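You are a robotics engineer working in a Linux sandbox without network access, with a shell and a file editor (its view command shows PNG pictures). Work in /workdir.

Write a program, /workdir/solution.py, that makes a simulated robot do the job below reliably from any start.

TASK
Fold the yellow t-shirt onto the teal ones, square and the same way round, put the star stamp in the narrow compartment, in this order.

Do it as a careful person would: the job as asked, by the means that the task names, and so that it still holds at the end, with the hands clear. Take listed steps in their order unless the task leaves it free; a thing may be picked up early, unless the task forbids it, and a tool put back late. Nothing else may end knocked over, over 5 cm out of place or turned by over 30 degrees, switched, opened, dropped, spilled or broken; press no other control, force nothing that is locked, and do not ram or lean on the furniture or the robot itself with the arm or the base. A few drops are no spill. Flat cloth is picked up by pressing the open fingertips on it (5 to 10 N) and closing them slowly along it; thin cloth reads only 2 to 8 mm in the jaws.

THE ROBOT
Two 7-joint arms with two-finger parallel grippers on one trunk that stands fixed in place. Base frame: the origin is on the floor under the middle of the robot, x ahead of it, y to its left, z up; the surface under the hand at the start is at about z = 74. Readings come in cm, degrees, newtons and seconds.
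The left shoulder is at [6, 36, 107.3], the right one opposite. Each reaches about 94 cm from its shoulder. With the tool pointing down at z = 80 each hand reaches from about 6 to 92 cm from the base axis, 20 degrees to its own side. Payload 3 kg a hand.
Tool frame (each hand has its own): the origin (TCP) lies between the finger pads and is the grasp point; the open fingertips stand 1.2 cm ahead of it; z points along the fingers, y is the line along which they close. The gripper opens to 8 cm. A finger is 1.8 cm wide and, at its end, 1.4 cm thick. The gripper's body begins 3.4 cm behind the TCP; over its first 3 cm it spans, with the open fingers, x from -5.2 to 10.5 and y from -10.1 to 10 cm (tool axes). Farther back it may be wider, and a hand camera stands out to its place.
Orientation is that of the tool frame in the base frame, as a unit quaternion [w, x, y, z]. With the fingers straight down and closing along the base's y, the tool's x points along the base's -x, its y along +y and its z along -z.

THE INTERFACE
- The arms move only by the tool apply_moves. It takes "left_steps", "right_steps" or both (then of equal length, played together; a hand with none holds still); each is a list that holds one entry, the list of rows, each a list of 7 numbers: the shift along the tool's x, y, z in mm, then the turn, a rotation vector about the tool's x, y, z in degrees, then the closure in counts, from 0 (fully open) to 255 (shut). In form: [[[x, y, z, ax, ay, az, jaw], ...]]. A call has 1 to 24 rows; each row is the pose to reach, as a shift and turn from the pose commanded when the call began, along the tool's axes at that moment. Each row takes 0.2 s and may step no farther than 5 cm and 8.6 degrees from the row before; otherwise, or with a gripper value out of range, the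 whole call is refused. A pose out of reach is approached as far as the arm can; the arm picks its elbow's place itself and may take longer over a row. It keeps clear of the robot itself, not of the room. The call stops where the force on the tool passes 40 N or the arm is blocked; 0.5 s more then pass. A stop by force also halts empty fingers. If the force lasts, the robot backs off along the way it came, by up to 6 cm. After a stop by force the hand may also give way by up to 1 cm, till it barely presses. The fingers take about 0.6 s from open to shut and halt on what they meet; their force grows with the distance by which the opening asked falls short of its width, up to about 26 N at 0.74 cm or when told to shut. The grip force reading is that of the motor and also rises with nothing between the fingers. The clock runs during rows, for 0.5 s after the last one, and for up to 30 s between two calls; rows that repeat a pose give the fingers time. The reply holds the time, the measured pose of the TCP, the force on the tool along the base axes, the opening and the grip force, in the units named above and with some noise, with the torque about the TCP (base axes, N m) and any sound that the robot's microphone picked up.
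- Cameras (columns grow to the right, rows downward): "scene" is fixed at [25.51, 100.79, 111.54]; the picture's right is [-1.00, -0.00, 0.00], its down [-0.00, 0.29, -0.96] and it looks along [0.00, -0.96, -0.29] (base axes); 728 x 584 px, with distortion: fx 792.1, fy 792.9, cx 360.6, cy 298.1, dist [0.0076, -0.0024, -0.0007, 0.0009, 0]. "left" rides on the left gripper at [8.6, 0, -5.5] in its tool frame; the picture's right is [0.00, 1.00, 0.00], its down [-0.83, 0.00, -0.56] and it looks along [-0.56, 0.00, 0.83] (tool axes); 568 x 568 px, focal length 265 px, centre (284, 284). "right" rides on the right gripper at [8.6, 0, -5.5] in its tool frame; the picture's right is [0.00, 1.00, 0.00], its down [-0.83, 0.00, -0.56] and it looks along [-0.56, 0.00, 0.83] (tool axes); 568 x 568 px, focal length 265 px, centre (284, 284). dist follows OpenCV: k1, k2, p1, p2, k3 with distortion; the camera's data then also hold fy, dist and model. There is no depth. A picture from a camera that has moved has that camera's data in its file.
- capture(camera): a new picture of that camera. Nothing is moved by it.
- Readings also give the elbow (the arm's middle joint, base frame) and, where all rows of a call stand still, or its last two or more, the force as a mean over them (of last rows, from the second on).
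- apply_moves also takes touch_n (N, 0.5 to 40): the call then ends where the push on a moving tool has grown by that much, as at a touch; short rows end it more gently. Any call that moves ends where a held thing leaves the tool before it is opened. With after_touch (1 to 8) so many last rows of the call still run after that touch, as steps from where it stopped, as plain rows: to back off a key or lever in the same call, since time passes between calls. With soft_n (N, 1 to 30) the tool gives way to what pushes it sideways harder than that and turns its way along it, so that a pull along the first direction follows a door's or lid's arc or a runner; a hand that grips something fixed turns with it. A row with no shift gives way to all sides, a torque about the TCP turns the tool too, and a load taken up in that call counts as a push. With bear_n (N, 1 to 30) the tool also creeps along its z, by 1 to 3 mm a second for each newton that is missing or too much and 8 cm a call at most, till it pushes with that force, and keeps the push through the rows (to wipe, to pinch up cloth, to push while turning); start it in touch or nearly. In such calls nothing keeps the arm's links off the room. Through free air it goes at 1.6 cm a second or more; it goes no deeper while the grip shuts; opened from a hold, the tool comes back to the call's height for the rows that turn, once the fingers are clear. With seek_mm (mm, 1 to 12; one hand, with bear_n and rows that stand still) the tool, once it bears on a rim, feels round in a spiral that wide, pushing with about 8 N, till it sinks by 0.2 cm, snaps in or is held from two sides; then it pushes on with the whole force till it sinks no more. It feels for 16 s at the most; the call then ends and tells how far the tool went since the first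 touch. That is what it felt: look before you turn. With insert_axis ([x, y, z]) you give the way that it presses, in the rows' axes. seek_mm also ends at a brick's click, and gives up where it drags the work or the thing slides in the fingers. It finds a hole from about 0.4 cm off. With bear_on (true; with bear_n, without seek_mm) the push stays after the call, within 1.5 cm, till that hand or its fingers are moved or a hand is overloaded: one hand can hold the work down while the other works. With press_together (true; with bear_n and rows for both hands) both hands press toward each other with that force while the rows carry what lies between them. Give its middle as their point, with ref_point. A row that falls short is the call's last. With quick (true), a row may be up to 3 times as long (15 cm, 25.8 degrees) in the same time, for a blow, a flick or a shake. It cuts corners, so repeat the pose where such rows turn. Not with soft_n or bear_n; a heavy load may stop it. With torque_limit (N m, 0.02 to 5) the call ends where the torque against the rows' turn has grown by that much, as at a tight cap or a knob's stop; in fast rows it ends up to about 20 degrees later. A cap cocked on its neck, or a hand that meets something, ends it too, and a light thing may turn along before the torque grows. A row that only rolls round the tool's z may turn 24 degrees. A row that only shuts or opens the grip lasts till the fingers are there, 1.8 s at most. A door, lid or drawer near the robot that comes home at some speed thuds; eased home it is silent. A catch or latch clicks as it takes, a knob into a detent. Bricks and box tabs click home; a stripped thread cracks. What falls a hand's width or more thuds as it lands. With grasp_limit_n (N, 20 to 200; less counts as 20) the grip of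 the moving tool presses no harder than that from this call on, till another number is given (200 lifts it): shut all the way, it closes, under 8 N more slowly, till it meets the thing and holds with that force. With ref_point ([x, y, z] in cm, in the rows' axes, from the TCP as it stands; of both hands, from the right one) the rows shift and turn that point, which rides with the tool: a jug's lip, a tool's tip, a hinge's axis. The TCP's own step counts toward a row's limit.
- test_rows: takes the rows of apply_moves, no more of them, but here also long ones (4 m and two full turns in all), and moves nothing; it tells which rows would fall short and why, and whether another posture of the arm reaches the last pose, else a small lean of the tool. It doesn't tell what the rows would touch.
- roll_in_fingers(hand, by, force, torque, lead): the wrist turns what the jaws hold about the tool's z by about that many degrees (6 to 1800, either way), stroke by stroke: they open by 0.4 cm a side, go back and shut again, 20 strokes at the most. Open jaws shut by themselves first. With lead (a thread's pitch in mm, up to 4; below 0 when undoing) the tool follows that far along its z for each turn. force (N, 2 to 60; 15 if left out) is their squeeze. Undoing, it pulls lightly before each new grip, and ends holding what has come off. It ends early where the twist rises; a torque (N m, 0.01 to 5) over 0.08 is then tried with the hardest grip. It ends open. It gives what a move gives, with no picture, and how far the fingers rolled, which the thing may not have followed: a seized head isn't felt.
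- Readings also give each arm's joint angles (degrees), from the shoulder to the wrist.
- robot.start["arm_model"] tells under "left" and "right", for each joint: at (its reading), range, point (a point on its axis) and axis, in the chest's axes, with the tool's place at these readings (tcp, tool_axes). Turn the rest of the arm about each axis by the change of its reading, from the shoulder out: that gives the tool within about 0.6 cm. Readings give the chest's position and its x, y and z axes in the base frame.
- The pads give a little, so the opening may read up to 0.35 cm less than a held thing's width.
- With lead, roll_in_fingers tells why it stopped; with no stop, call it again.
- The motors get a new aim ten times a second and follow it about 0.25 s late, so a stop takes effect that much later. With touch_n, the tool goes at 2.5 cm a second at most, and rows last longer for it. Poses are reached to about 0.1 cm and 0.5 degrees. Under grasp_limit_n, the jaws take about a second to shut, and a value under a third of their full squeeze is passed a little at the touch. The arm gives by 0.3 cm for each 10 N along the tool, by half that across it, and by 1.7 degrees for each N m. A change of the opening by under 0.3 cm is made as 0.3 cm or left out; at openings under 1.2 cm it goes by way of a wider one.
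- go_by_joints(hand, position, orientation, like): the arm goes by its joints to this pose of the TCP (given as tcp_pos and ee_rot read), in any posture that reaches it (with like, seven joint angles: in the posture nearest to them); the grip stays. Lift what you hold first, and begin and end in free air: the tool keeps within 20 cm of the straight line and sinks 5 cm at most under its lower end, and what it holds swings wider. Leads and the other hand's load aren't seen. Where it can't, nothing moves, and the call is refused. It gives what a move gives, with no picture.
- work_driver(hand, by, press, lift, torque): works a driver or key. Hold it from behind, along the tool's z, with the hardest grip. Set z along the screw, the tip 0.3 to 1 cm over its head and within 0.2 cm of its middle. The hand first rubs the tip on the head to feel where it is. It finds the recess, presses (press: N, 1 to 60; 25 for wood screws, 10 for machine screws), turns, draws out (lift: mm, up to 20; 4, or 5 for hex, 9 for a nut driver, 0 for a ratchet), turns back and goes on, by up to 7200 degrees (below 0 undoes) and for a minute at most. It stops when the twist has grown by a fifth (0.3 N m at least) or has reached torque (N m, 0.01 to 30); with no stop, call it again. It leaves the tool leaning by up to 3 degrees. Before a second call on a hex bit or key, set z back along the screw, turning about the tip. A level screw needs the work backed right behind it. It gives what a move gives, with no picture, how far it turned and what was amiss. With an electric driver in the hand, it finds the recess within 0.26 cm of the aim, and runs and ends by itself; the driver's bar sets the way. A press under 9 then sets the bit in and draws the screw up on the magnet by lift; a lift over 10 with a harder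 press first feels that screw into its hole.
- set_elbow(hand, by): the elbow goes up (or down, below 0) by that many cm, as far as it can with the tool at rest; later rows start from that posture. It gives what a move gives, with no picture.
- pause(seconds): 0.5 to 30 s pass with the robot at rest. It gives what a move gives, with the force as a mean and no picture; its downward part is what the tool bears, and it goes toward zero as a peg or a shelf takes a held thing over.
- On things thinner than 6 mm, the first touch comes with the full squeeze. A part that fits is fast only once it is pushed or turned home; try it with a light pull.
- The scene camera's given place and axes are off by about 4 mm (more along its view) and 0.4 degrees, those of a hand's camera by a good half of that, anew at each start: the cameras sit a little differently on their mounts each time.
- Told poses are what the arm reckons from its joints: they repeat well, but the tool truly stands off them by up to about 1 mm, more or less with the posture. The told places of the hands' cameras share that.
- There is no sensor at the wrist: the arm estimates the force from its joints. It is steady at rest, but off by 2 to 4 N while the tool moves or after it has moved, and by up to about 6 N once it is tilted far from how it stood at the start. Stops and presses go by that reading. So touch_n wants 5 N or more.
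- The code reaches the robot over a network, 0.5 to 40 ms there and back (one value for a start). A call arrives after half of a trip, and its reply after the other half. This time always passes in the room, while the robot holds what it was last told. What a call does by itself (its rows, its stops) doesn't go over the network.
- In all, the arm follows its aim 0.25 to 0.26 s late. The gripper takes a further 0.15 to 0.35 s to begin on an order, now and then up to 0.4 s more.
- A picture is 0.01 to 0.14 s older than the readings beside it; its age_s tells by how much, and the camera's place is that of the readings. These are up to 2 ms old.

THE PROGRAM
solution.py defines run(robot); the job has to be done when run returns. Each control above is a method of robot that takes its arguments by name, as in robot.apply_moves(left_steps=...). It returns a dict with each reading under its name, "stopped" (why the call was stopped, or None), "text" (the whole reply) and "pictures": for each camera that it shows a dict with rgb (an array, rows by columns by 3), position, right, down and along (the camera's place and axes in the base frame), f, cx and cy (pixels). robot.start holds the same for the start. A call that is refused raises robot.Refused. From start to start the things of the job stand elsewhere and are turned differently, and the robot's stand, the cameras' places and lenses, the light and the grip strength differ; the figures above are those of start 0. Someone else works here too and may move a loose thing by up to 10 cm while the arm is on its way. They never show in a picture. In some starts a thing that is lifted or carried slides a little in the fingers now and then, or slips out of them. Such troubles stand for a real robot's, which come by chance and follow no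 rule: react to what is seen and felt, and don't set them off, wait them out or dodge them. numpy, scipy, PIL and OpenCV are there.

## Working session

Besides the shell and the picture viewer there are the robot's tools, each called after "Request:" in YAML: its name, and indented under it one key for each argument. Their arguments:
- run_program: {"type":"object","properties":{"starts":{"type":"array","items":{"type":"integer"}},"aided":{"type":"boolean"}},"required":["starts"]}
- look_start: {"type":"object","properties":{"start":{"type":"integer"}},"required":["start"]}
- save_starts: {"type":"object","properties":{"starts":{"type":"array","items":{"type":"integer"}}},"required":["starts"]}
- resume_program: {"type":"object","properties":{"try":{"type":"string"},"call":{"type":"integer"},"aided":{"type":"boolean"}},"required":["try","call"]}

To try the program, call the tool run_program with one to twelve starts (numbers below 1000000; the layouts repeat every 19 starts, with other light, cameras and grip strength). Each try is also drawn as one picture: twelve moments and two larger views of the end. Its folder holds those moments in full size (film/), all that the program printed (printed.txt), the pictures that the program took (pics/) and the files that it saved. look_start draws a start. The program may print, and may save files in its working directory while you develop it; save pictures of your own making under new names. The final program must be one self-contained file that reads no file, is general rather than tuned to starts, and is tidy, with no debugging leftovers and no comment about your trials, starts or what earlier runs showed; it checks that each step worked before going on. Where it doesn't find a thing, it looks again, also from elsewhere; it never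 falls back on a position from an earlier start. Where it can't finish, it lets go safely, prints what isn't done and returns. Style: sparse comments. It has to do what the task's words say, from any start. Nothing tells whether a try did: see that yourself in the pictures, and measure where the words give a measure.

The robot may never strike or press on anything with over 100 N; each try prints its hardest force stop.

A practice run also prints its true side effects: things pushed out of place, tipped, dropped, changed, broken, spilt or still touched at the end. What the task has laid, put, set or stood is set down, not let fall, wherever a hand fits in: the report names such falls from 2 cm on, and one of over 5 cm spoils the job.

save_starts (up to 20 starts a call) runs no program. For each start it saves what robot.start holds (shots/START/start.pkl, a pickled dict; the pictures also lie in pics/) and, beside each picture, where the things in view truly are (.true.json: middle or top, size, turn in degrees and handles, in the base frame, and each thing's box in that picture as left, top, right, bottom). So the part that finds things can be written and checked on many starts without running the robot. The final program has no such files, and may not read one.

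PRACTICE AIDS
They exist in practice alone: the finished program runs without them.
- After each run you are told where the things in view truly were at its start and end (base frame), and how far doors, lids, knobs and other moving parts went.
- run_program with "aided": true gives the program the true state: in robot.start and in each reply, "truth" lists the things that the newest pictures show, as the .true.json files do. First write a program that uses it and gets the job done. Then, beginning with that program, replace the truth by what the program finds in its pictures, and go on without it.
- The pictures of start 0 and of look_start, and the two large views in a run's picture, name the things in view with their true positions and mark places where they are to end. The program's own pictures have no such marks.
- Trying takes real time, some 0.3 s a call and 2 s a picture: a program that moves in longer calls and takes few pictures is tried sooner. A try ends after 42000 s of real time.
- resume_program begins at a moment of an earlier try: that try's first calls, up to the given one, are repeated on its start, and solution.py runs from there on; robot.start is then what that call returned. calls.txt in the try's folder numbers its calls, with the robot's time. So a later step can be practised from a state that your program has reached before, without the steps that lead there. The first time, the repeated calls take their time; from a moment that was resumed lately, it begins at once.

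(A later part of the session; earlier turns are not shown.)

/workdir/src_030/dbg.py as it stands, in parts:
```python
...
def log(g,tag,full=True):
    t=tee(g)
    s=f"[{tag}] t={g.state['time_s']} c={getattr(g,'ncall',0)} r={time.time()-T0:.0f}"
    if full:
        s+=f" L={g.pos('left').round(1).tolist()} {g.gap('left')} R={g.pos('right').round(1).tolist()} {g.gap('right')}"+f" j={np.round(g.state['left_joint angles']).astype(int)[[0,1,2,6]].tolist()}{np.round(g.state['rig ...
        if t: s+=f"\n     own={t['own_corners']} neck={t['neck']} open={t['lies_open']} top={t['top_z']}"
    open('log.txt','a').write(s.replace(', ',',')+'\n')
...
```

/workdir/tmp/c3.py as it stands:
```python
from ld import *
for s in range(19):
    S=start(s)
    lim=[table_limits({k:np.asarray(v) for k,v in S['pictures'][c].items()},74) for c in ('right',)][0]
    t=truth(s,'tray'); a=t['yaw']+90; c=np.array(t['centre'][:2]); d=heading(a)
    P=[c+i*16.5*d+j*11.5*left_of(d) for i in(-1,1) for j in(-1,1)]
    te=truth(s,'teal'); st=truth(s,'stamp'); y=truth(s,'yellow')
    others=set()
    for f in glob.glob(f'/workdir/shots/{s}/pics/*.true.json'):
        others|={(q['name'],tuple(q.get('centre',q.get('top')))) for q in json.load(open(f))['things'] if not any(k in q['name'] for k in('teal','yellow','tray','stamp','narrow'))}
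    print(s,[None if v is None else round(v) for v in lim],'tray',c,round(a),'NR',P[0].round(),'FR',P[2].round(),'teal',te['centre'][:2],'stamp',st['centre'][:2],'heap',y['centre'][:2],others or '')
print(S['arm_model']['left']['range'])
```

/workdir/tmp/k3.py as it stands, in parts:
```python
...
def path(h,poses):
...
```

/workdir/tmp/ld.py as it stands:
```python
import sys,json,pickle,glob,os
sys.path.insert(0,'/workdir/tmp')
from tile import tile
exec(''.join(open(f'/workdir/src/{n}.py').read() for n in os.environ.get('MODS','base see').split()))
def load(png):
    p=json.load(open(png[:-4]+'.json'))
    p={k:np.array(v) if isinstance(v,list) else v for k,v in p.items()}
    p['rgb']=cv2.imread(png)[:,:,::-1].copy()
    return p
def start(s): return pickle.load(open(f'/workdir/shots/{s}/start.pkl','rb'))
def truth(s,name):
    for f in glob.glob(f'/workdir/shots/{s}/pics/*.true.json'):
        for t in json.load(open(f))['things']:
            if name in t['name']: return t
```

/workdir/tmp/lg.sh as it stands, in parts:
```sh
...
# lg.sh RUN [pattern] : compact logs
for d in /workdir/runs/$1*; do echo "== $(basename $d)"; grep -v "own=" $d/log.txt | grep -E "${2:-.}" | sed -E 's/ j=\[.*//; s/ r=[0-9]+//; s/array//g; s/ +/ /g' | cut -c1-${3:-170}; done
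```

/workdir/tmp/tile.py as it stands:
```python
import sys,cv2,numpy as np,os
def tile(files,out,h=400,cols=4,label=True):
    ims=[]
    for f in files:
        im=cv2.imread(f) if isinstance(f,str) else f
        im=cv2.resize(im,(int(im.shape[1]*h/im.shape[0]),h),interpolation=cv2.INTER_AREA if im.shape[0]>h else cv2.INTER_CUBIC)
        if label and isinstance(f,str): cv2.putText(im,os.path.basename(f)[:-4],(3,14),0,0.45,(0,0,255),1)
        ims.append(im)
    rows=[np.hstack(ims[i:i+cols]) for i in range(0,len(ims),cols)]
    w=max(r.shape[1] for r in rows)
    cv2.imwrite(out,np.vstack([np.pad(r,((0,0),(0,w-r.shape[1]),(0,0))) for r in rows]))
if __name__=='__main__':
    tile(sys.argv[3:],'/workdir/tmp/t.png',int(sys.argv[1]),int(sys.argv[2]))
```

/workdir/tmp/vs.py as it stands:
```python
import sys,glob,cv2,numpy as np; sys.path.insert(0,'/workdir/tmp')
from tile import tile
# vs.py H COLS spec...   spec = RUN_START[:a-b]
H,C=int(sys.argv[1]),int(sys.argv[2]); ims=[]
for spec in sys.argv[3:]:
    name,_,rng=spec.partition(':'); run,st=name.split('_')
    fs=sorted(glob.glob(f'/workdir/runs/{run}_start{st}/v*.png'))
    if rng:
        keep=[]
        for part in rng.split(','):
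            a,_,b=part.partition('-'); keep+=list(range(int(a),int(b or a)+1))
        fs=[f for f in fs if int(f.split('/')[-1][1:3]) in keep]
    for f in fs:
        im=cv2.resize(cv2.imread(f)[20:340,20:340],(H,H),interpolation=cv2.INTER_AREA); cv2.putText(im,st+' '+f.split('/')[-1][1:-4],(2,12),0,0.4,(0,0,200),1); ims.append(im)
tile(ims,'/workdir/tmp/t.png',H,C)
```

View /workdir/tmp/t.png

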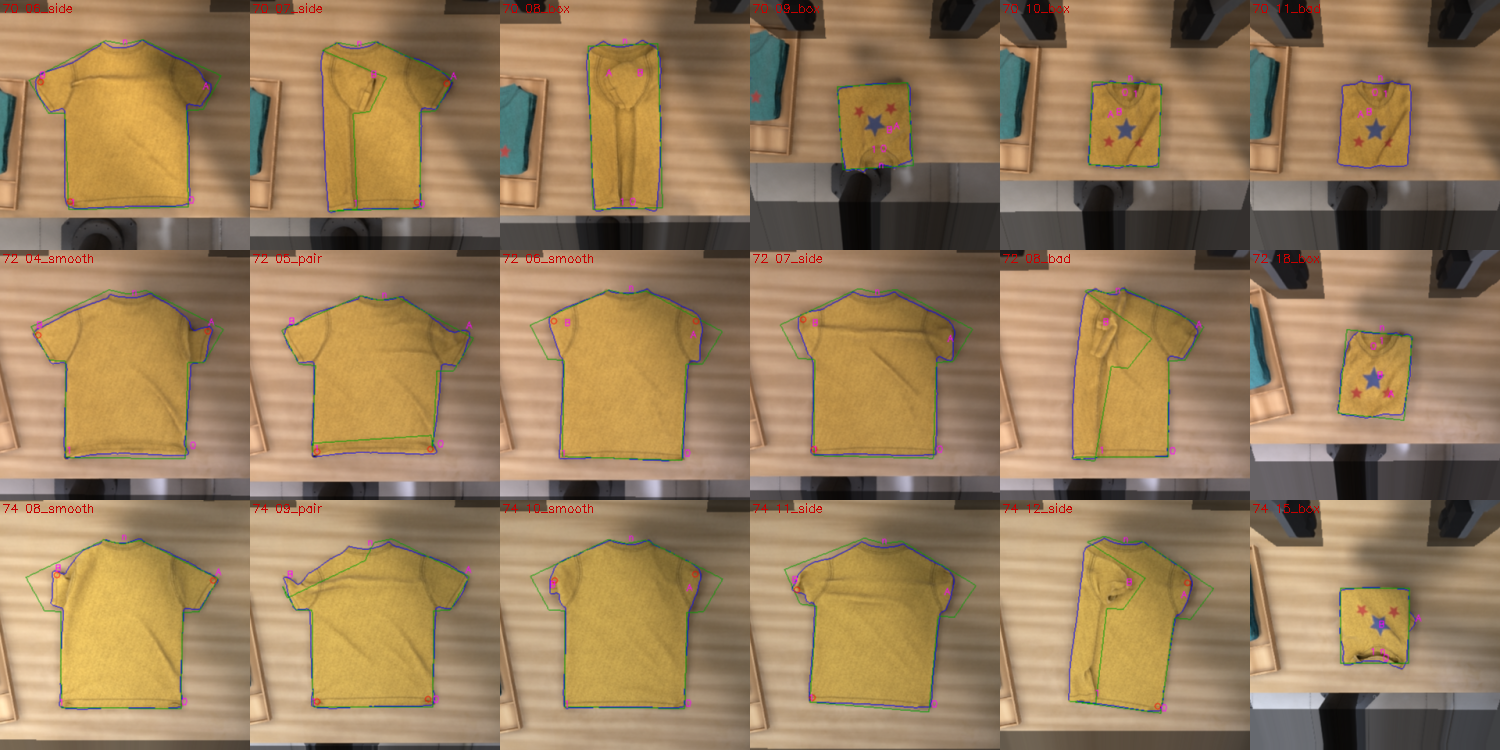

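```bash
cd /workdir && ls runs/030_start76/film runs/030_start76/pics | tr '\n' ' ' | cut -c1-1500; python3 - <<'E'
import glob,cv2,pickle,sys,numpy as np
sys.path.insert(0,'tmp'); from tile import tile
ims=[]
for s in (71,75,76,77,79):
    f=sorted(glob.glob(f'runs/030_start{s}/v*_box.pkl'))[-1]
    pic,t=pickle.load(open(f,'rb'))
    ims.append(cv2.resize(pic['rgb'][60:340,144:424,::-1],(400,400),interpolation=cv2.INTER_CUBIC)); print(s,{k:v for k,v in t.items() if k not in('box',)})
for s in (71,75,76,77,79):
    f=sorted(glob.glob(f'runs/030_start{s}/pics/*scene.png'))[-1]
    im=cv2.imread(f); 
    y=((im[...,1].astype(int)-im[...,2])>25)&((im[...,0].astype(int)-im[...,2])>25); c=np.median(np.argwhere(y),0)
    ims.append(cv2.resize(cv2.getRectSubPix(im,(300,300),(float(c[1]),float(c[0])-30)),(400,400),interpolation=cv2.INTER_CUBIC))
tile(ims,'tmp/t.png',400,5)
E
```

```text
runs/030_start76/film: 00_0s.png 01_29s.png 02_49s.png 03_78s.png 04_96s.png 05_124s.png 06_152s.png 07_189s.png 08_226s.png 09_286s.png 10_343s.png 11_386s.png  runs/030_start76/pics: 000_left.json 000_left.png 000_right.json 000_right.png 000_scene.json 000_scene.png 003_left.json 003_left.png 005_left.json 005_left.png 009_right.json 009_right.png 011_right.json 011_right.png 014_right.json 014_right.png 026_left.json 026_left.png 028_left.json 028_left.png 031_left.json 031_left.png 047_right.json 047_right.png 049_left.json 049_left.png 065_right.json 065_right.png 067_left.json 067_left.png 083_right.json 083_right.png 086_left.json 086_left.png 098_right.json 098_right.png 100_left.json 100_left.png 112_right.json 112_right.png 115_right.json 115_right.png 128_right.json 128_right.png 130_left.json 130_left.png 143_right.json 143_right.png 145_right.json 145_right.png 155_right.json 155_right.png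 159_left.json 159_left.png 162_left.json 162_left.png 165_right.json 165_right.png 168_left.json 168_left.png 175_left.json 175_left.png 188_left.json 188_left.png 189_scene.json 189_scene.png 191_left.json 191_left.png 192_scene.json 192_scene.png 194_left.json 194_left.png 196_left.json 196_left.png 200_left.json 200_left.png 205_left.json 205_left.png 210_left.json 210_left.png 212_left.json 212_left.png 
71 {'name': 'yellow t-shirt', 'centre': [58.0, 28.4, 79.9], 'corners': [[48.5, 19.1, 79.1], [66.2, 18.0, 81.3], [68.4, 36.8, 80.1], [48.9, 37.9, 80.1]], 'top_z': 82.1, 'own_corners': [[68.9, 31.0, 79.7], [67.5, 25.3, 79.4], [61.3, 30.4, 79.9], [56.2, 36.1, 79.5]], 'lies_open': 0.28, 'neck': [68.2, 28.6, 79.4]}
75 {'name': 'yellow t-shirt', 'centre': [47.7, 30.6, 79.9], 'corners': [[37.8, 21.1, 79.2], [58.2, 20.7, 79.6], [58.9, 38.6, 80.1], [39.1, 40.8, 78.9]], 'top_z': 82.2, 'own_corners': [[55.7, 31.8, 79.1], [56.0, 27.2, 79.6], [49.6, 32.7, 79.7], [48.9, 36.7, 79.9]], 'lies_open': 0.29, 'neck': [58.7, 30.2, 78.8]}
76 {'name': 'yellow t-shirt', 'centre': [51.0, 21.1, 79.9], 'corners': [[42.0, 12.1, 79.4], [61.9, 12.8, 79.5], [61.5, 29.3, 79.7], [42.5, 30.4, 79.2]], 'top_z': 83.6, 'own_corners': [[60.8, 21.7, 79.9], [62.1, 18.1, 79.4], [50.5, 23.3, 79.1], [52.2, 24.3, 80.1]], 'lies_open': 0.26, 'neck': [61.3, 22.6, 80.1]}
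77 {'name': 'yellow t-shirt', 'centre': [55.0, 22.7, 79.9], 'corners': [[42.7, 17.9, 80.1], [62.9, 11.3, 80.2], [67.8, 26.5, 81.2], [48.9, 34.5, 80.2]], 'top_z': 82.3, 'own_corners': [[64.0, 22.3, 79.2], [62.2, 18.8, 79.7], [58.1, 25.2, 80.4], [59.0, 25.8, 79.5]], 'lies_open': 0.27, 'neck': [64.6, 18.3, 78.8]}
79 {'name': 'yellow t-shirt', 'centre': [46.7, 24.2, 79.8], 'corners': [[37.1, 33.4, 79.5], [37.0, 14.9, 80.4], [56.5, 15.2, 80.2], [56.7, 33.6, 79.1]], 'top_z': 81.8, 'own_corners': [[56.4, 27.2, 79.5], [56.0, 21.9, 79.6], [49.3, 25.6, 79.1], [45.9, 31.6, 79.6]], 'lies_open': 0.27, 'neck': [57.8, 24.1, 78.8]}
```

View /workdir/tmp/t.png

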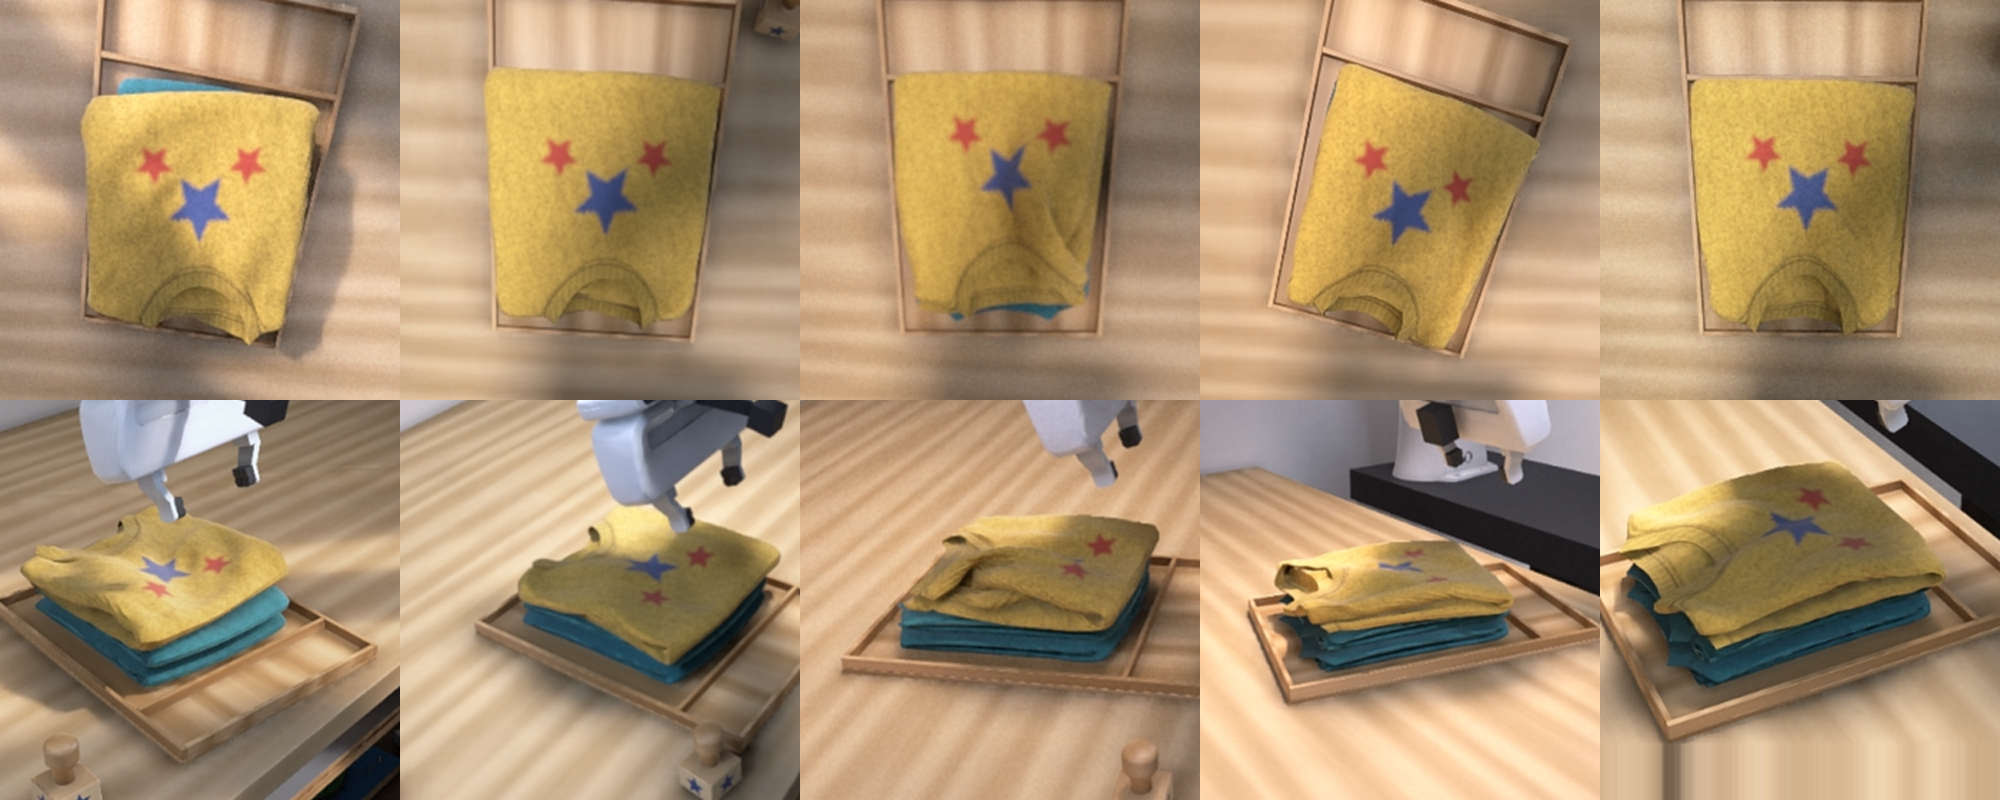

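```bash
cd /workdir && grep -v "own=" runs/030_start69/log.txt | awk '/== fold_left\] t=7[0-9][0-9]/{f=1} f' | sed -E 's/ r=[0-9]+//; s/array//g; s/ +/ /g; s/ j=.*//' | grep -v "hover\|upright" | cut -c1-190 | head -60; python3 tmp/vs.py 250 6 030_69:29-40
```

```text
[== fold_left] t=729.9 c=371
[fit err=0.41 v=[39.7,-15.1,1.9,-98.2,19.2] area=1457 over=-0.2] t=735.1 c=374 L=[60.0,45.9,96.2] 8.0 R=[58.4,-12.3,120.8] 7.97
[touch left z=75.73 f=1.7] t=741.4 c=378
[touch right z=75.53 f=1.9] t=743.3 c=379
[pinched] t=746.4 c=380 L=[71.9,6.6,75.7] 0.75 R=[40.8,-1.6,75.4] 0.26
[over] t=750.4 c=382 L=[72.6,-9.5,77.0] 0.83 R=[41.0,-3.8,77.4] 0.25
[== fold_right] t=754.4 c=383
[fit err=1.47 v=[38.9,-13.3,9.1,-262.6,9.7] area=730 over=14.5] t=760.3 c=386 L=[60.0,46.0,95.9] 8.0 R=[60.2,-10.8,117.4] 7.96
[TROUBLE Spoilt the left side is not folded well] t=760.3 c=386 L=[60.0,46.0,95.9] 8.0 R=[60.2,-10.8,117.4] 7.96
[== spread] t=764.4 c=390
[fit err=1.46 v=[38.8,-13.2,9.4,-262.3,9.7] area=736 over=14.5] t=765.5 c=392 L=[60.0,46.0,95.9] 8.0 R=[58.8,-18.4,121.4] 7.96
[touch right z=76.39 f=2.5] t=772.9 c=395
[pinched] t=775.6 c=396 L=[59.9,46.0,95.9] 8.0 R=[40.8,-8.3,76.0] 0.75
[tip [ 47.2 -9.1 109.3]] t=792.8 c=405 L=[38.3,5.0,113.0] 8.0 R=[50.0,-12.5,158.9] 0.3
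[took] t=799.7 c=407 L=[47.2,-9.4,110.6] 0.26 R=[50.0,-12.4,159.0] 0.3
[shaken] t=807.2 c=409 L=[58.1,10.1,118.0] 0.26 R=[58.1,-34.9,118.1] 0.3
[hangs] t=809.9 c=410 L=[78.3,12.1,110.0] 0.26 R=[78.2,-36.8,110.0] 0.3
[laid] t=813.9 c=411 L=[40.3,12.2,76.1] 0.26 R=[40.2,-37.2,76.1] 0.3
[== spread] t=817.4 c=412
[fit err=0.90 v=[23.5,-23.5,41.5,174.3,11.8] area=828 over=22.1] t=826.9 c=416 L=[60.0,45.8,96.2] 8.0 R=[58.3,-12.3,120.8] 7.8
[touch right z=75.49 f=1.1] t=834.4 c=419
[pinched] t=837.8 c=420 L=[60.0,45.8,96.2] 8.0 R=[62.9,-19.0,75.4] 0.3
[tip [ 49.7 -11.2 109.7]] t=852.9 c=428 L=[38.3,5.0,113.0] 8.0 R=[50.1,-12.3,158.9] 0.29
[took] t=859.3 c=430 L=[49.6,-11.6,111.0] 0.26 R=[50.0,-12.3,159.0] 0.29
[shaken] t=867.0 c=432 L=[58.0,9.9,118.0] 0.26 R=[58.0,-34.5,118.0] 0.29
[hangs] t=869.7 c=433 L=[78.3,11.8,110.0] 0.26 R=[78.3,-36.6,109.9] 0.29
[STOP stopped in row 17 (left hand): the force on the tool passed its limit at 40 N (the readings are from after the] t=873.6 c=434
[TROUBLE Trouble stopped in row 17 (left hand): the force on the tool passed its limit at 40 N (the readings are from after the stop); the commanded pose is now the measured one] t=873.6 c=4
[== spread] t=878.4 c=438
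[fit err=0.66 v=[30.4,2.6,-48.8,178.4,10.5] area=884 over=23.2] t=887.7 c=442 L=[59.9,46.0,96.1] 7.96 R=[58.3,-12.4,120.8] 7.98
[STOP stopped in row 2 (right hand): the force on the tool passed its limit at 105 N (the readings are from after th] t=891.7 c=444
[TROUBLE Trouble stopped in row 2 (right hand): the force on the tool passed its limit at 105 N (the readings are from after the stop); the commanded pose is now the measured one] t=891.7 c=
[== spread] t=895.5 c=448
[fit err=1.55 v=[32.7,7.9,-59.2,156.1,11.2] area=715 over=25.2] t=897.8 c=450 L=[60.0,46.0,96.1] 7.96 R=[58.4,-12.3,120.9] 7.98
[STOP stopped in row 2 (right hand): the force on the tool passed its limit at 69 N (the readings are from after the] t=902.6 c=452
[TROUBLE Trouble stopped in row 2 (right hand): the force on the tool passed its limit at 69 N (the readings are from after the stop); the commanded pose is now the measured one] t=902.6 c=4
[== spread] t=907.0 c=456
[fit err=1.51 v=[32.5,7.9,-58.5,156.1,11.2] area=722 over=25.3] t=910.1 c=458 L=[59.9,46.0,96.1] 7.96 R=[58.4,-12.4,120.9] 7.97
[touch right z=75.50 f=1.2] t=918.2 c=461
[pinched] t=921.9 c=462 L=[59.9,46.0,96.1] 7.96 R=[38.6,-23.5,75.4] 0.33
[tip [ 54.8 -3. 114.6]] t=937.9 c=470 L=[38.2,5.0,113.0] 7.96 R=[50.0,-12.3,159.0] 0.33
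[took] t=944.7 c=472 L=[54.8,-3.4,116.0] 0.0 R=[49.9,-12.4,159.0] 0.33
[tip [ 51.1 -17.8 115. ]] t=955.0 c=479 L=[38.2,5.0,113.0] 8.0 R=[50.1,-12.4,159.0] 0.33
[took] t=962.7 c=481 L=[51.1,-18.1,117.0] 0.31 R=[50.1,-12.4,159.0] 0.33
[shaken] t=970.5 c=483 L=[58.0,7.0,118.1] 0.31 R=[58.1,-31.8,118.0] 0.33
[hangs] t=973.2 c=484 L=[78.3,9.1,109.9] 0.31 R=[78.3,-33.7,110.0] 0.33
[STOP stopped in row 17 (left hand): the force on the tool passed its limit at 52 N (the readings are from after the] t=977.4 c=485
[TROUBLE Trouble stopped in row 17 (left hand): the force on the tool passed its limit at 52 N (the readings are from after the stop); the commanded pose is now the measured one] t=977.4 c=4
[== spread] t=984.9 c=490
[fit err=2.18 v=[45.2,5.0,-131.3,-181.6,15.2] area=394 over=20.3] t=992.9 c=493 L=[59.8,46.0,96.0] 8.0 R=[58.5,-12.4,120.8] 8.0
[STOP stopped in row 2 (right hand): the force on the tool passed its limit at 43 N (the readings are from after the] t=999.9 c=497
[TROUBLE Trouble stopped in row 2 (right hand): the force on the tool passed its limit at 43 N (the readings are from after the stop); the commanded pose is now the measured one] t=999.9 c=4
[== spread] t=1003.7 c=501
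[fit err=2.17 v=[45.1,5.2,-131.2,178.9,15.1] area=394 over=20.4] t=1007.4 c=503 L=[59.8,46.0,96.0] 8.0 R=[58.3,-12.3,120.9] 7.76
[touch right z=79.38 f=6.5] t=1013.5 c=508
[pinched] t=1016.5 c=509 L=[59.8,46.0,96.0] 8.0 R=[55.2,-2.6,79.4] 0.0
[TROUBLE Trouble the pinch caught no cloth] t=1016.5 c=509 L=[59.8,46.0,96.0] 8.0 R=[55.2,-2.6,79.4] 0.0
[end] t=1026.1 c=515 L=[59.9,46.0,96.0] 8.0 R=[59.9,-46.1,96.0] 8.0
```

View /workdir/tmp/t.png

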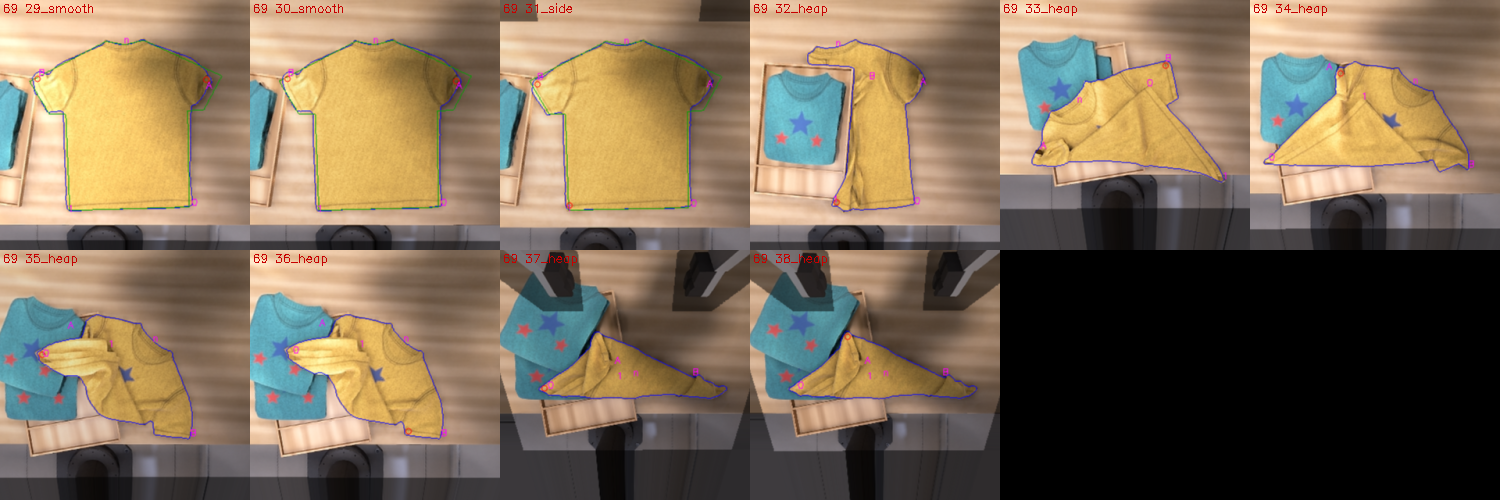

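```bash
cd /workdir && for s in 70 71 72 74 75 76 77 78 79 80; do echo "-- $s $(grep limits runs/030_start$s/log.txt | cut -d']' -f1)"; awk '/== fold_half/{f=1} /== (turn_round|spread)/{f=0} f' runs/030_start$s/log.txt | grep -E "^\[(box|left|right|pinched)" | sed -E 's/ t=.* L=/ L=/; s/\] t=.*//; s/ j=.*//; s/ +/ /g; s/ends.*dent [0-9.]+\].*//' | head -8 | tr '\n' ' ' | cut -c1-420; echo; done; python3 tmp/c3.py 2>/dev/null | cut -c1-150
```

```text
-- 70 [limits 34.39999999999999 -69.20000000000002 tray 8.8 lane -18.2
[box [ 57.8 -11.9] 1.5 [41.9 17.8]  [left [77.4 -4.3 75.4] yaw -74 tilt [ 5. -16.] [right [ 77.8 -18.5 75.4] yaw 91 tilt [-2. -0.] [pinched] L=[75.8,-5.0,75.8] 0.26 R=[75.9,-18.5,75.6] 0.64 [box [ 57.6 -11.7] -2.5 [42.5 16.7]  [left [77.8 -6. 75.4] yaw -63 tilt [ 9. -18.] [right [ 77. -19.1 75.4] yaw 87 tilt [-2. 0.] [pinched] L=[76.3,-7.2,75.8] 0.23 R=[75.3,-18.9,75.6] 0.43 

-- 71 [limits 34.39999999999999 -64.6 tray 15.2 lane -12.0
[box [ 60.2 -11.9] -12.7 [40.7 18.9]  [pinched] L=[43.4,-8.2,75.6] 0.74 R=[61.7,-12.4,112.1] 7.96 [box [ 54.8 -13.9] 1.7 [41.6 18.6]  [left [73. -5.8 75.4] yaw -88 tilt [ 0. -4.] [right [ 75.2 -20.8 75.4] yaw 92 tilt [-2. -0.] [pinched] L=[71.2,-5.8,75.6] 0.27 R=[73.3,-20.8,75.6] 0.0 [box [ 54.5 -13.8] 0.8 [40.7 19.1]  [left [71.1 -5.8 75.4] yaw -89 tilt [-2. -0.] 

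-- 72 [limits 29.19999999999999 -69.0 tray 6.6 lane -20.4
[box [ 54.8 -13.9] -3.5 [42.4 16.5]  [left [75. -8.6 75.4] yaw -78 tilt [ 4. -19.] [right [ 74.6 -21.5 75.4] yaw 87 tilt [-2. 0.] [pinched] L=[73.2,-9.2,75.9] 0.29 R=[72.8,-21.4,75.7] 0.36 

-- 74 [limits 24.39999999999999 -74.20000000000002 tray 6.6 lane -20.4
[box [ 56.2 -16.7] -8.1 [41.8 17. ]  [pinched] L=[38.1,-14.2,75.6] 0.29 R=[61.0,-17.3,111.4] 8.0 [box [ 54. -18.5] 0.7 [42.2 17.5]  [left [ 72.9 -11.3 75.4] yaw -89 tilt [ 3. -17.] [right [ 74.5 -25.2 75.4] yaw 91 tilt [-2. -0.] [pinched] L=[71.3,-11.6,75.8] 0.41 R=[72.6,-25.2,75.6] 0.43 

-- 75 [limits 24.0 -64.4 tray 18.1 lane -12.0
[box [54.2 -8.2] -2.0 [42.6 18.6]  [left [73.9 -1.4 75.4] yaw -92 tilt [-2. 0.] [right [ 73.6 -16.4 75.4] yaw 88 tilt [-2. 0.] [pinched] L=[72.1,-1.3,75.7] 0.36 R=[71.7,-16.3,75.7] 0.44 

-- 76 [limits 29.799999999999997 -69.4 tray 9.7 lane -17.3
[box [ 56.7 -11.9] -7.5 [42.2 17.2]  [left [76.6 -7.6 75.4] yaw -67 tilt [ 8. -18.] [right [ 76.2 -21.3 75.4] yaw 83 tilt [-2. 0.] [pinched] L=[75.0,-8.4,75.8] 0.19 R=[74.3,-21.0,75.6] 0.28 

-- 77 [limits 29.39999999999999 -64.4 tray 8.1 lane -18.9
[box [ 55.2 -12.7] 0.6 [42.8 17.2]  [left [75.2 -5.7 75.4] yaw -89 tilt [ 0. -17.] [right [ 75.2 -19.3 75.4] yaw 91 tilt [-2. -0.] [pinched] L=[73.5,-5.9,75.8] 0.35 R=[73.4,-19.3,75.6] 0.65 

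-- 78 [limits 24.599999999999994 -74.20000000000002 tray -1.8 lane -28.8
[box [ 54.7 -21.8] -0.8 [42.6 17. ]  [pinched] L=[35.9,-21.7,75.6] 0.82 R=[61.0,-22.8,111.3] 7.99 [box [ 53.3 -24. ] 9.2 [42.6 17. ]  [left [ 71.8 -14.3 75.4] yaw -66 tilt [ 7. -16.] [right [ 74.3 -27.4 75.4] yaw 99 tilt [-2. -0.] [pinched] L=[70.3,-15.3,75.8] 0.3 R=[72.4,-27.6,75.6] 0.82 [box [ 53.3 -23.8] 12.8 [41.4 17.4]  [left [ 70.8 -12.8 75.4] yaw -77 tilt [ 3. -12.] 

-- 79 [limits 24.0 -69.80000000000001 tray 12.8 lane -14.2
[box [54.7 -8.5] -2.1 [43.3 18. ]  [left [74.6 -2.1 75.4] yaw -92 tilt [-0. -1.] [right [ 74.5 -16.5 75.4] yaw 88 tilt [-2. 0.] [pinched] L=[72.7,-2.0,75.7] 0.39 R=[72.6,-16.4,75.6] 0.35 

-- 80 [limits 34.8 -69.20000000000002 tray 3.0 lane -24.0
[box [ 59.2 -18.2] -2.4 [42.8 16.9]  [pinched] L=[40.5,-17.6,75.5] 0.53 R=[61.8,-18.9,112.0] 8.0 [box [ 56.3 -20.3] 8.4 [43.1 17. ]  [left [ 75.1 -10.8 75.4] yaw -52 tilt [ 12. -15.] [right [ 77. -24. 75.4] yaw 98 tilt [-2. -0.] [pinched] L=[74.0,-12.3,75.8] 0.25 R=[75.2,-24.3,75.6] 0.35 [box [ 58.1 -16.6] 29.3 [24.6 16.9]  [box [ 58.1 -17.6] -1.5 [42.3 16.9]  

0 [30, -69] tray [49.9 21.1] 0 NR [33. 10.] FR [66. 10.] teal [52.9, 21.0] stamp [35.4, 46.5] heap [67.3, -50.1] 
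1 [None, -65] tray [52.1 22.9] -16 NR [33. 16.] FR [65.  7.] teal [55.0, 21.9] stamp [40.8, 49.8] heap [71.3, -41.3] 
2 [None, -75] tray [47.6 13.8] -19 NR [28.  8.] FR [59. -2.] teal [50.5, 12.6] stamp [33.5, 40.4] heap [59.5, -49.4] 
3 [None, -69] tray [44.5 24.1] -1 NR [28. 13.] FR [61. 12.] teal [47.6, 23.9] stamp [32.0, 45.9] heap [63.2, -49.6] 
4 [35, -70] tray [56.4 19.1] 18 NR [44.  3.] FR [76. 13.] teal [59.3, 19.9] stamp [42.0, 45.1] heap [74.8, -48.6] 
5 [None, -69] tray [46.7 22.4] 18 NR [35.  6.] FR [66. 17.] teal [49.7, 23.2] stamp [34.2, 44.0] heap [59.7, -41.5] 
6 [35, -79] tray [55.7 13.4] 3 NR [40.  1.] FR [73.  3.] teal [58.8, 13.4] stamp [43.2, 34.9] heap [76.5, -55.8] 
7 [30, -79] tray [48.8 18.4] -1 NR [32.  7.] FR [65.  7.] teal [51.9, 18.1] stamp [36.7, 34.8] heap [61.3, -54.9] 
8 [30, -75] tray [51.9 16.1] -7 NR [34.  7.] FR [67.  3.] teal [54.9, 15.6] stamp [37.1, 40.2] heap [73.7, -53.7] 
9 [39, -65] tray [59.3 30. ] -5 NR [42. 20.] FR [75. 17.] teal [62.3, 29.6] stamp [49.4, 49.5] heap [70.1, -44.8] 
10 [40, -64] tray [60.2 29.1] -4 NR [43. 19.] FR [76. 16.] teal [63.2, 28.7] stamp [46.4, 48.9] heap [71.7, -38.8] 
11 [None, -80] tray [45.6 15.1] -8 NR [28.  6.] FR [60.  1.] teal [48.6, 14.5] stamp [36.2, 35.3] heap [61.3, -60.6] 
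12 [35, -64] tray [57.2 26.6] -5 NR [40. 17.] FR [73. 14.] teal [60.2, 26.1] stamp [42.0, 47.0] heap [65.5, -46.6] 
13 [None, -70] tray [54.5 20.8] -4 NR [37. 10.] FR [70.  8.] teal [57.5, 20.4] stamp [43.5, 47.0] heap [72.5, -49.8] 
14 [None, -64] tray [55.  28.7] -9 NR [37. 20.] FR [69. 15.] teal [58.0, 28.1] stamp [44.0, 51.3] heap [66.4, -48.1] 
15 [None, -69] tray [51.2 21.8] 14 NR [38.  7.] FR [70. 15.] teal [54.3, 22.3] stamp [36.8, 44.3] heap [72.7, -46.4] 
16 [39, -70] tray [60.1 18.6] 6 NR [45.  5.] FR [78.  9.] teal [63.2, 18.7] stamp [47.4, 41.6] heap [80.6, -44.7] 
17 [None, -75] tray [45.2 20.8] 11 NR [31.  6.] FR [64. 13.] teal [48.2, 21.2] stamp [35.8, 41.0] heap [63.6, -55.7] 
18 [None, -64] tray [46. 31.] -4 NR [29. 21.] FR [62. 18.] teal [49.1, 30.6] stamp [31.0, 47.5] heap [65.0, -44.1] 
[[-164.0, 164.0], [-99.0, 99.0], [-164.0, 164.0], [6.0, 174.0], [-164.0, 164.0], [-33.0, 179.0], [-209.0, 119.0]]
```

```bash
cd /workdir && cat > tmp/h1.py <<'E'
import sys,glob,re,numpy as np,ast
for d in sorted(glob.glob(f'/workdir/runs/{sys.argv[1]}*')):
    L=open(d+'/log.txt').read().split('\n'); step=''; out=[]
    for i,l in enumerate(L):
        if l.startswith('[=='): step=l[4:].split(']')[0]
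        m=re.match(r'\[box \[ ?(\S+) +(\S+) ?\] (\S+) \[.*?\] ends (\S+) (\S+)',l)
        if m and 'own=' in L[i+1]:
            c=np.array([float(m[1]),float(m[2])]); a=np.radians(float(m[3])); u=np.array([np.cos(a),np.sin(a)])
            own=np.array(ast.literal_eval(re.search(r'own=(\S+)',L[i+1])[1])); neck=np.array(ast.literal_eval(re.search(r'neck=(\S+)',L[i+1])[1])); top=re.search(r'top=(\S+)',L[i+1])[1]
            h=(own[:2,:2]-c)@u; n=(neck[:2]-c)@u; e0,e1=float(m[4]),float(m[5])
            if step=='fold_half': out.append(f'H[hem {h[0]-e0:.1f} {h[1]-e0:.1f} n {n-e1:.1f} L{e1-e0:.1f} z{top}]')
            else: out.append(f'{step[0]}[{h[0]-e1:.1f} {h[1]-e1:.1f} n {n-e1:.1f} L{e1-e0:.1f} z{top}]')
    print(d.split('/')[-1][9:],' '.join(out))
E
python3 tmp/h1.py 030; python3 tmp/h1.py 028
```

```text
69 
70 H[hem 1.6 1.6 n -0.9 L43.7 z76.8] t[-4.8 -4.8 n -0.6 L22.3 z78.0] t[-3.8 -4.1 n -0.1 L22.5 z77.8] H[hem 1.3 2.9 n -0.4 L44.1 z77.5]
71 H[hem 0.5 1.7 n -1.6 L43.1 z77.7] H[hem 0.5 1.7 n -1.6 L43.7 z77.7] H[hem 0.6 1.9 n -1.8 L43.0 z77.6] t[-1.1 -2.0 n -1.0 L21.4 z78.0] t[-0.6 -1.6 n -0.9 L21.5 z77.9] s[-0.5 -1.5 n -0.8 L21.4 z77.9] s[-1.3 -2.3 n -1.9 L22.7 z82.1]
72 H[hem 3.4 2.2 n -0.5 L44.0 z76.8] t[-6.0 -4.6 n -0.6 L22.1 z78.8] t[-4.9 -3.4 n 0.1 L22.4 z78.5] s[-4.9 -3.3 n 0.1 L22.5 z78.5] s[-24.5 -27.6 n -2.6 L31.8 z82.1]
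73 
74 H[hem 1.4 3.0 n -0.6 L43.6 z78.8] H[hem 1.3 2.6 n -0.4 L43.9 z78.8] t[-1.8 -3.3 n -3.6 L20.6 z78.5]
75 H[hem 3.0 2.1 n -0.4 L44.3 z76.5] t[-4.9 -4.0 n -1.3 L22.5 z77.9] t[-4.3 -3.3 n -0.6 L22.7 z77.9] s[-4.2 -3.2 n -0.5 L22.6 z77.9] s[-3.9 -3.4 n -0.8 L22.1 z82.2]
76 H[hem 1.9 1.5 n -1.6 L44.0 z77.3] t[-1.3 -1.0 n -1.2 L20.9 z79.1] t[-1.8 -1.5 n -1.9 L21.4 z78.9] s[-1.8 -1.6 n -1.9 L21.5 z78.9] s[-1.6 -0.3 n -1.1 L21.4 z83.6]
77 H[hem 2.1 2.0 n -0.4 L44.4 z76.5] t[-3.5 -3.1 n -0.7 L21.7 z78.4] t[-2.5 -2.5 n -0.3 L21.9 z78.2] s[-2.5 -2.4 n -0.2 L22.1 z78.2] s[-2.7 -3.2 n -0.8 L22.0 z82.3]
78 H[hem 1.6 1.5 n -0.8 L44.1 z77.2] H[hem 1.3 1.5 n -0.5 L44.1 z77.3] H[hem 1.7 1.9 n -0.8 L43.5 z77.3] H[hem 23.2 20.9 n -24.1 L27.2 z82.1] H[hem 0.5 1.2 n -0.8 L43.1 z78.3] H[hem 0.6 0.7 n -0.5 L43.4 z78.2] H[hem 19.2 12.7 n -17.8 L24.1 z83.9]
79 H[hem 2.3 2.0 n -0.9 L44.7 z76.7] t[-3.5 -3.5 n -1.4 L22.4 z77.8] t[-2.3 -2.3 n -0.6 L22.3 z77.3] s[-2.3 -2.3 n -0.6 L22.3 z77.3] s[-3.0 -3.4 n -1.6 L22.6 z81.8]
80 H[hem 1.2 1.9 n -0.9 L44.1 z77.3] H[hem 1.2 2.3 n -0.9 L44.8 z77.3] H[hem 22.8 13.0 n -24.3 L27.3 z81.5] H[hem 0.9 1.8 n -1.0 L43.9 z76.8] H[hem 1.1 2.0 n -1.1 L44.8 z76.6] H[hem 12.9 15.7 n -22.5 L25.4 z83.4]
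39 H[hem 0.8 2.5 n -0.7 L43.9 z77.1] t[-1.7 -4.8 n -1.5 L22.0 z78.7] t[-0.4 -3.8 n -0.4 L21.8 z78.5]
40 
42 H[hem 1.6 0.4 n -1.0 L44.0 z78.8] H[hem 1.0 0.5 n -0.6 L44.1 z78.6] H[hem 1.0 0.5 n -0.5 L43.8 z78.6] H[hem 1.1 0.6 n -0.2 L43.0 z78.3] H[hem 21.5 21.6 n -22.2 L25.4 z81.9]
43 
47 
50 
54 H[hem 1.0 3.2 n -0.7 L44.6 z77.4] H[hem 0.6 3.4 n -0.9 L44.1 z77.5] t[-0.9 -4.1 n -0.8 L21.2 z78.0] t[-0.6 -3.7 n -0.6 L21.7 z77.9] s[-0.6 -3.7 n -0.6 L21.7 z77.9] s[-0.6 -3.6 n -0.6 L21.6 z77.9] s[-0.6 -3.6 n -0.6 L21.7 z77.9] s[-0.6 -3.6 n -0.6 L21.7 z77.9] s[-0.6 -3.6 n -0.6 L21.6 z77.9] s[-0.6 -3.7 n -0.6 L21.7 z77.9] s[-0.6 -3.6 n -0.6 L21.7 z77.9] s[-0.6 -3.7 n -0.6 L21.7 z77.9] s[-0.6 -3.6 n -0.6 L21.7 z77.9] s[-0.6 -3.6 n -0.6 L21.7 z77.9] s[-0.6 -3.7 n -0.6 L21.5 z77.9] s[-0.6 -3.6 n -0.6 L21.7 z77.9]
55 H[hem 2.1 1.1 n -1.1 L44.6 z76.6] H[hem 0.8 0.6 n -1.2 L44.7 z76.5] t[-2.6 -2.5 n -1.2 L22.3 z77.8] t[-2.2 -2.3 n -1.2 L22.4 z77.6] s[-2.2 -2.3 n -1.2 L22.4 z77.6] s[-3.4 -2.7 n -1.8 L23.0 z82.2]
```

```bash
cd /workdir && python3 - <<'E'
import glob,cv2,sys,numpy as np,re
sys.path.insert(0,'tmp'); from tile import tile
ims=[]
for s,vs in ((70,(8,9,10)),(72,(15,16,17)),(76,(7,8,9)),(75,(6,7,8)),(77,(6,7,8)),(79,(7,8,9)),(71,(10,11,12)),(74,(13,14,15))):
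    for v in vs:
        f=glob.glob(f'runs/030_start{s}/v{v:02d}_*.png')[0]
        im=cv2.imread(f); strip=v==vs[0] or (s==74 and v==14)
        im=im[55:305,105:255] if strip else im[97:263,105:255]
        im=cv2.resize(im,None,fx=1.4,fy=1.4,interpolation=cv2.INTER_CUBIC); im=cv2.copyMakeBorder(im,0,350-im.shape[0],0,0,cv2.BORDER_CONSTANT)
        cv2.putText(im,f'{s} {v}',(2,12),0,0.45,(0,0,200),1); ims.append(im)
rows=[np.hstack(ims[i:i+9]+[np.zeros_like(ims[0])]*(9-len(ims[i:i+9]))) for i in range(0,len(ims),9)]
cv2.imwrite('tmp/t.png',np.vstack(rows))
E
```

```text
(no output)
```

View /workdir/tmp/t.png

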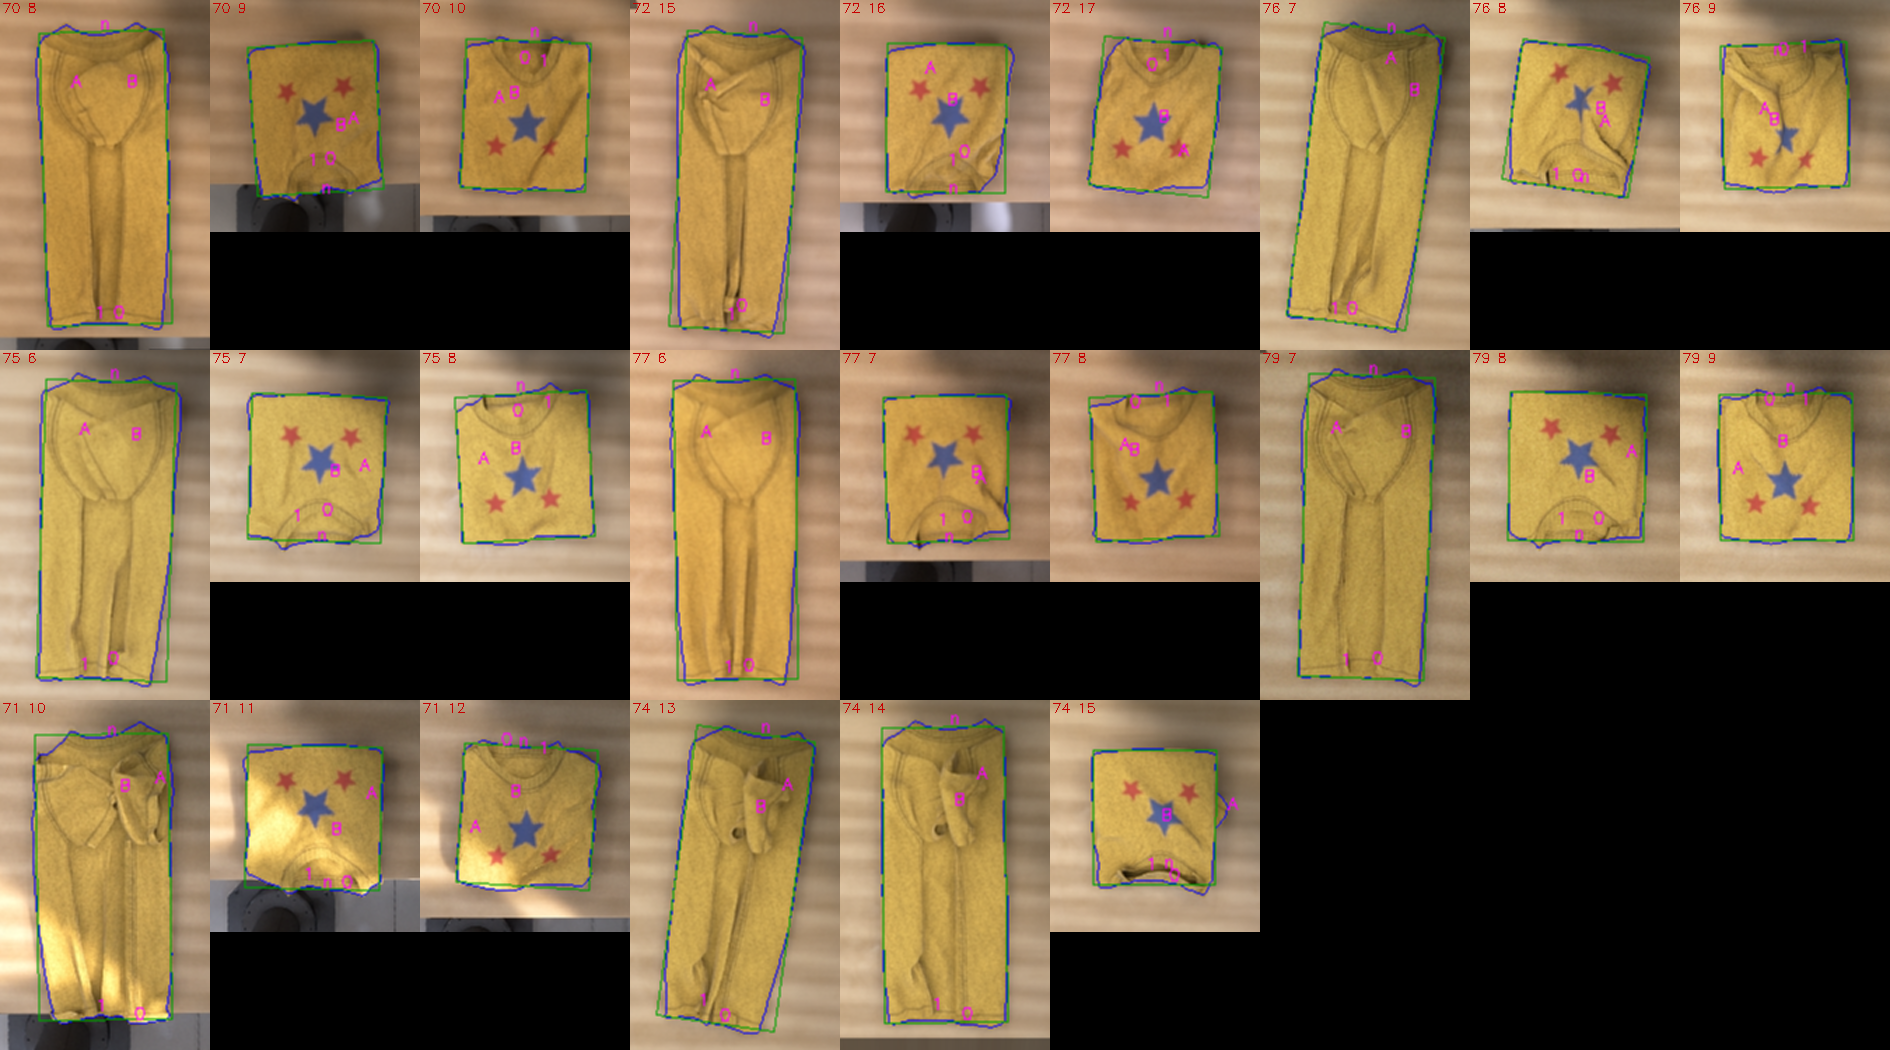

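```bash
cd /workdir && for d in runs/030_start7[125679] runs/028_start55 runs/027* runs/024* runs/025* runs/026*; do [ -f $d/log.txt ] || continue; echo "-- $(basename $d) $(awk '/== stack/{f=1} /== (place_stamp|spread)/{f=0} f' $d/log.txt | grep -E "^\[(touch|pinched|carry)" | head -4 | sed -E 's/ t=.* L=\[[^]]*\]/ L/; s/R=\[[^]]*\]/R/; s/\] t=.*//; s/ j=.*//; s/ +/ /g' | tr '\n' ' ' | cut -c1-220)"; done; python3 - <<'E'
import glob,cv2,sys,numpy as np,re
sys.path.insert(0,'/workdir/tmp'); from tile import tile
ims=[]
for s in (72,75,76,79):
    L=open(f'/workdir/runs/030_start{s}/log.txt').read()
    fs=sorted(glob.glob(f'/workdir/runs/030_start{s}/pics/*.png'))
    sc=[f for f in fs if 'scene' in f]
    if s==72:
        print([f.split('/')[-1] for f in fs if 270<int(f.split('/')[-1][:3])<330])
E
```

```text
-- 030_start71 [touch left z=75.78 f=1.7 [touch right z=75.78 f=5.2 [pinched] L 0.59 R 0.7 [carry] L 0.55 R 0.7 
-- 030_start72 [touch left z=75.97 f=4.2 [touch right z=75.73 f=2.2 [pinched] L 0.18 R 0.44 [carry] L 0.18 R 0.42 
-- 030_start75 [touch left z=75.85 f=2.6 [touch right z=75.81 f=4.7 [pinched] L 0.55 R 0.76 [carry] L 0.55 R 0.42 
-- 030_start76 [touch left z=76.07 f=3.9 [touch right z=75.79 f=2.5 [pinched] L 0.81 R 0.5 [carry] L 0.4 R 0.5 
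-- 030_start77 [touch left z=75.81 f=1.8 [touch right z=75.80 f=4.4 [pinched] L 0.75 R 0.53 [carry] L 0.7 R 0.5 
-- 030_start79 [touch left z=75.78 f=2.6 [touch right z=75.82 f=2.0 [pinched] L 0.66 R 0.55 [carry] L 0.62 R 0.51 
-- 028_start55 [touch left z=75.86 f=1.9 [touch right z=75.84 f=3.2 [pinched] L 0.69 R 0.6 [carry] L 0.63 R 0.49 
-- 027_start3 [touch left z=75.77 f=1.8 [touch right z=75.79 f=3.4 [pinched] L 0.78 R 0.75 [carry] L 0.64 R 0.67 
-- 024_start3 
-- 025_start21 
-- 025_start22 
-- 025_start24 
-- 025_start25 
-- 025_start26 
-- 025_start28 
-- 025_start29 
-- 025_start30 
-- 025_start33 
-- 025_start35 
-- 025_start36 
-- 025_start37 
-- 026_start28 
-- 026_start37 
['278_right.png', '281_left.png', '284_left.png', '287_right.png', '289_left.png', '297_left.png', '298_right.png', '310_left.png', '316_left.png', '318_left.png', '329_right.png']
```

```bash
cd /workdir && python3 tmp/vs.py 240 8 030_70:4-6 030_71:4-6 030_72:3-4,11-13 030_73:3-4 030_74:7-8 030_76:3-5 030_78:4-6,15-17 030_79:3-5 030_80:3-5 030_75:3-4
```

```text
(no output)
```

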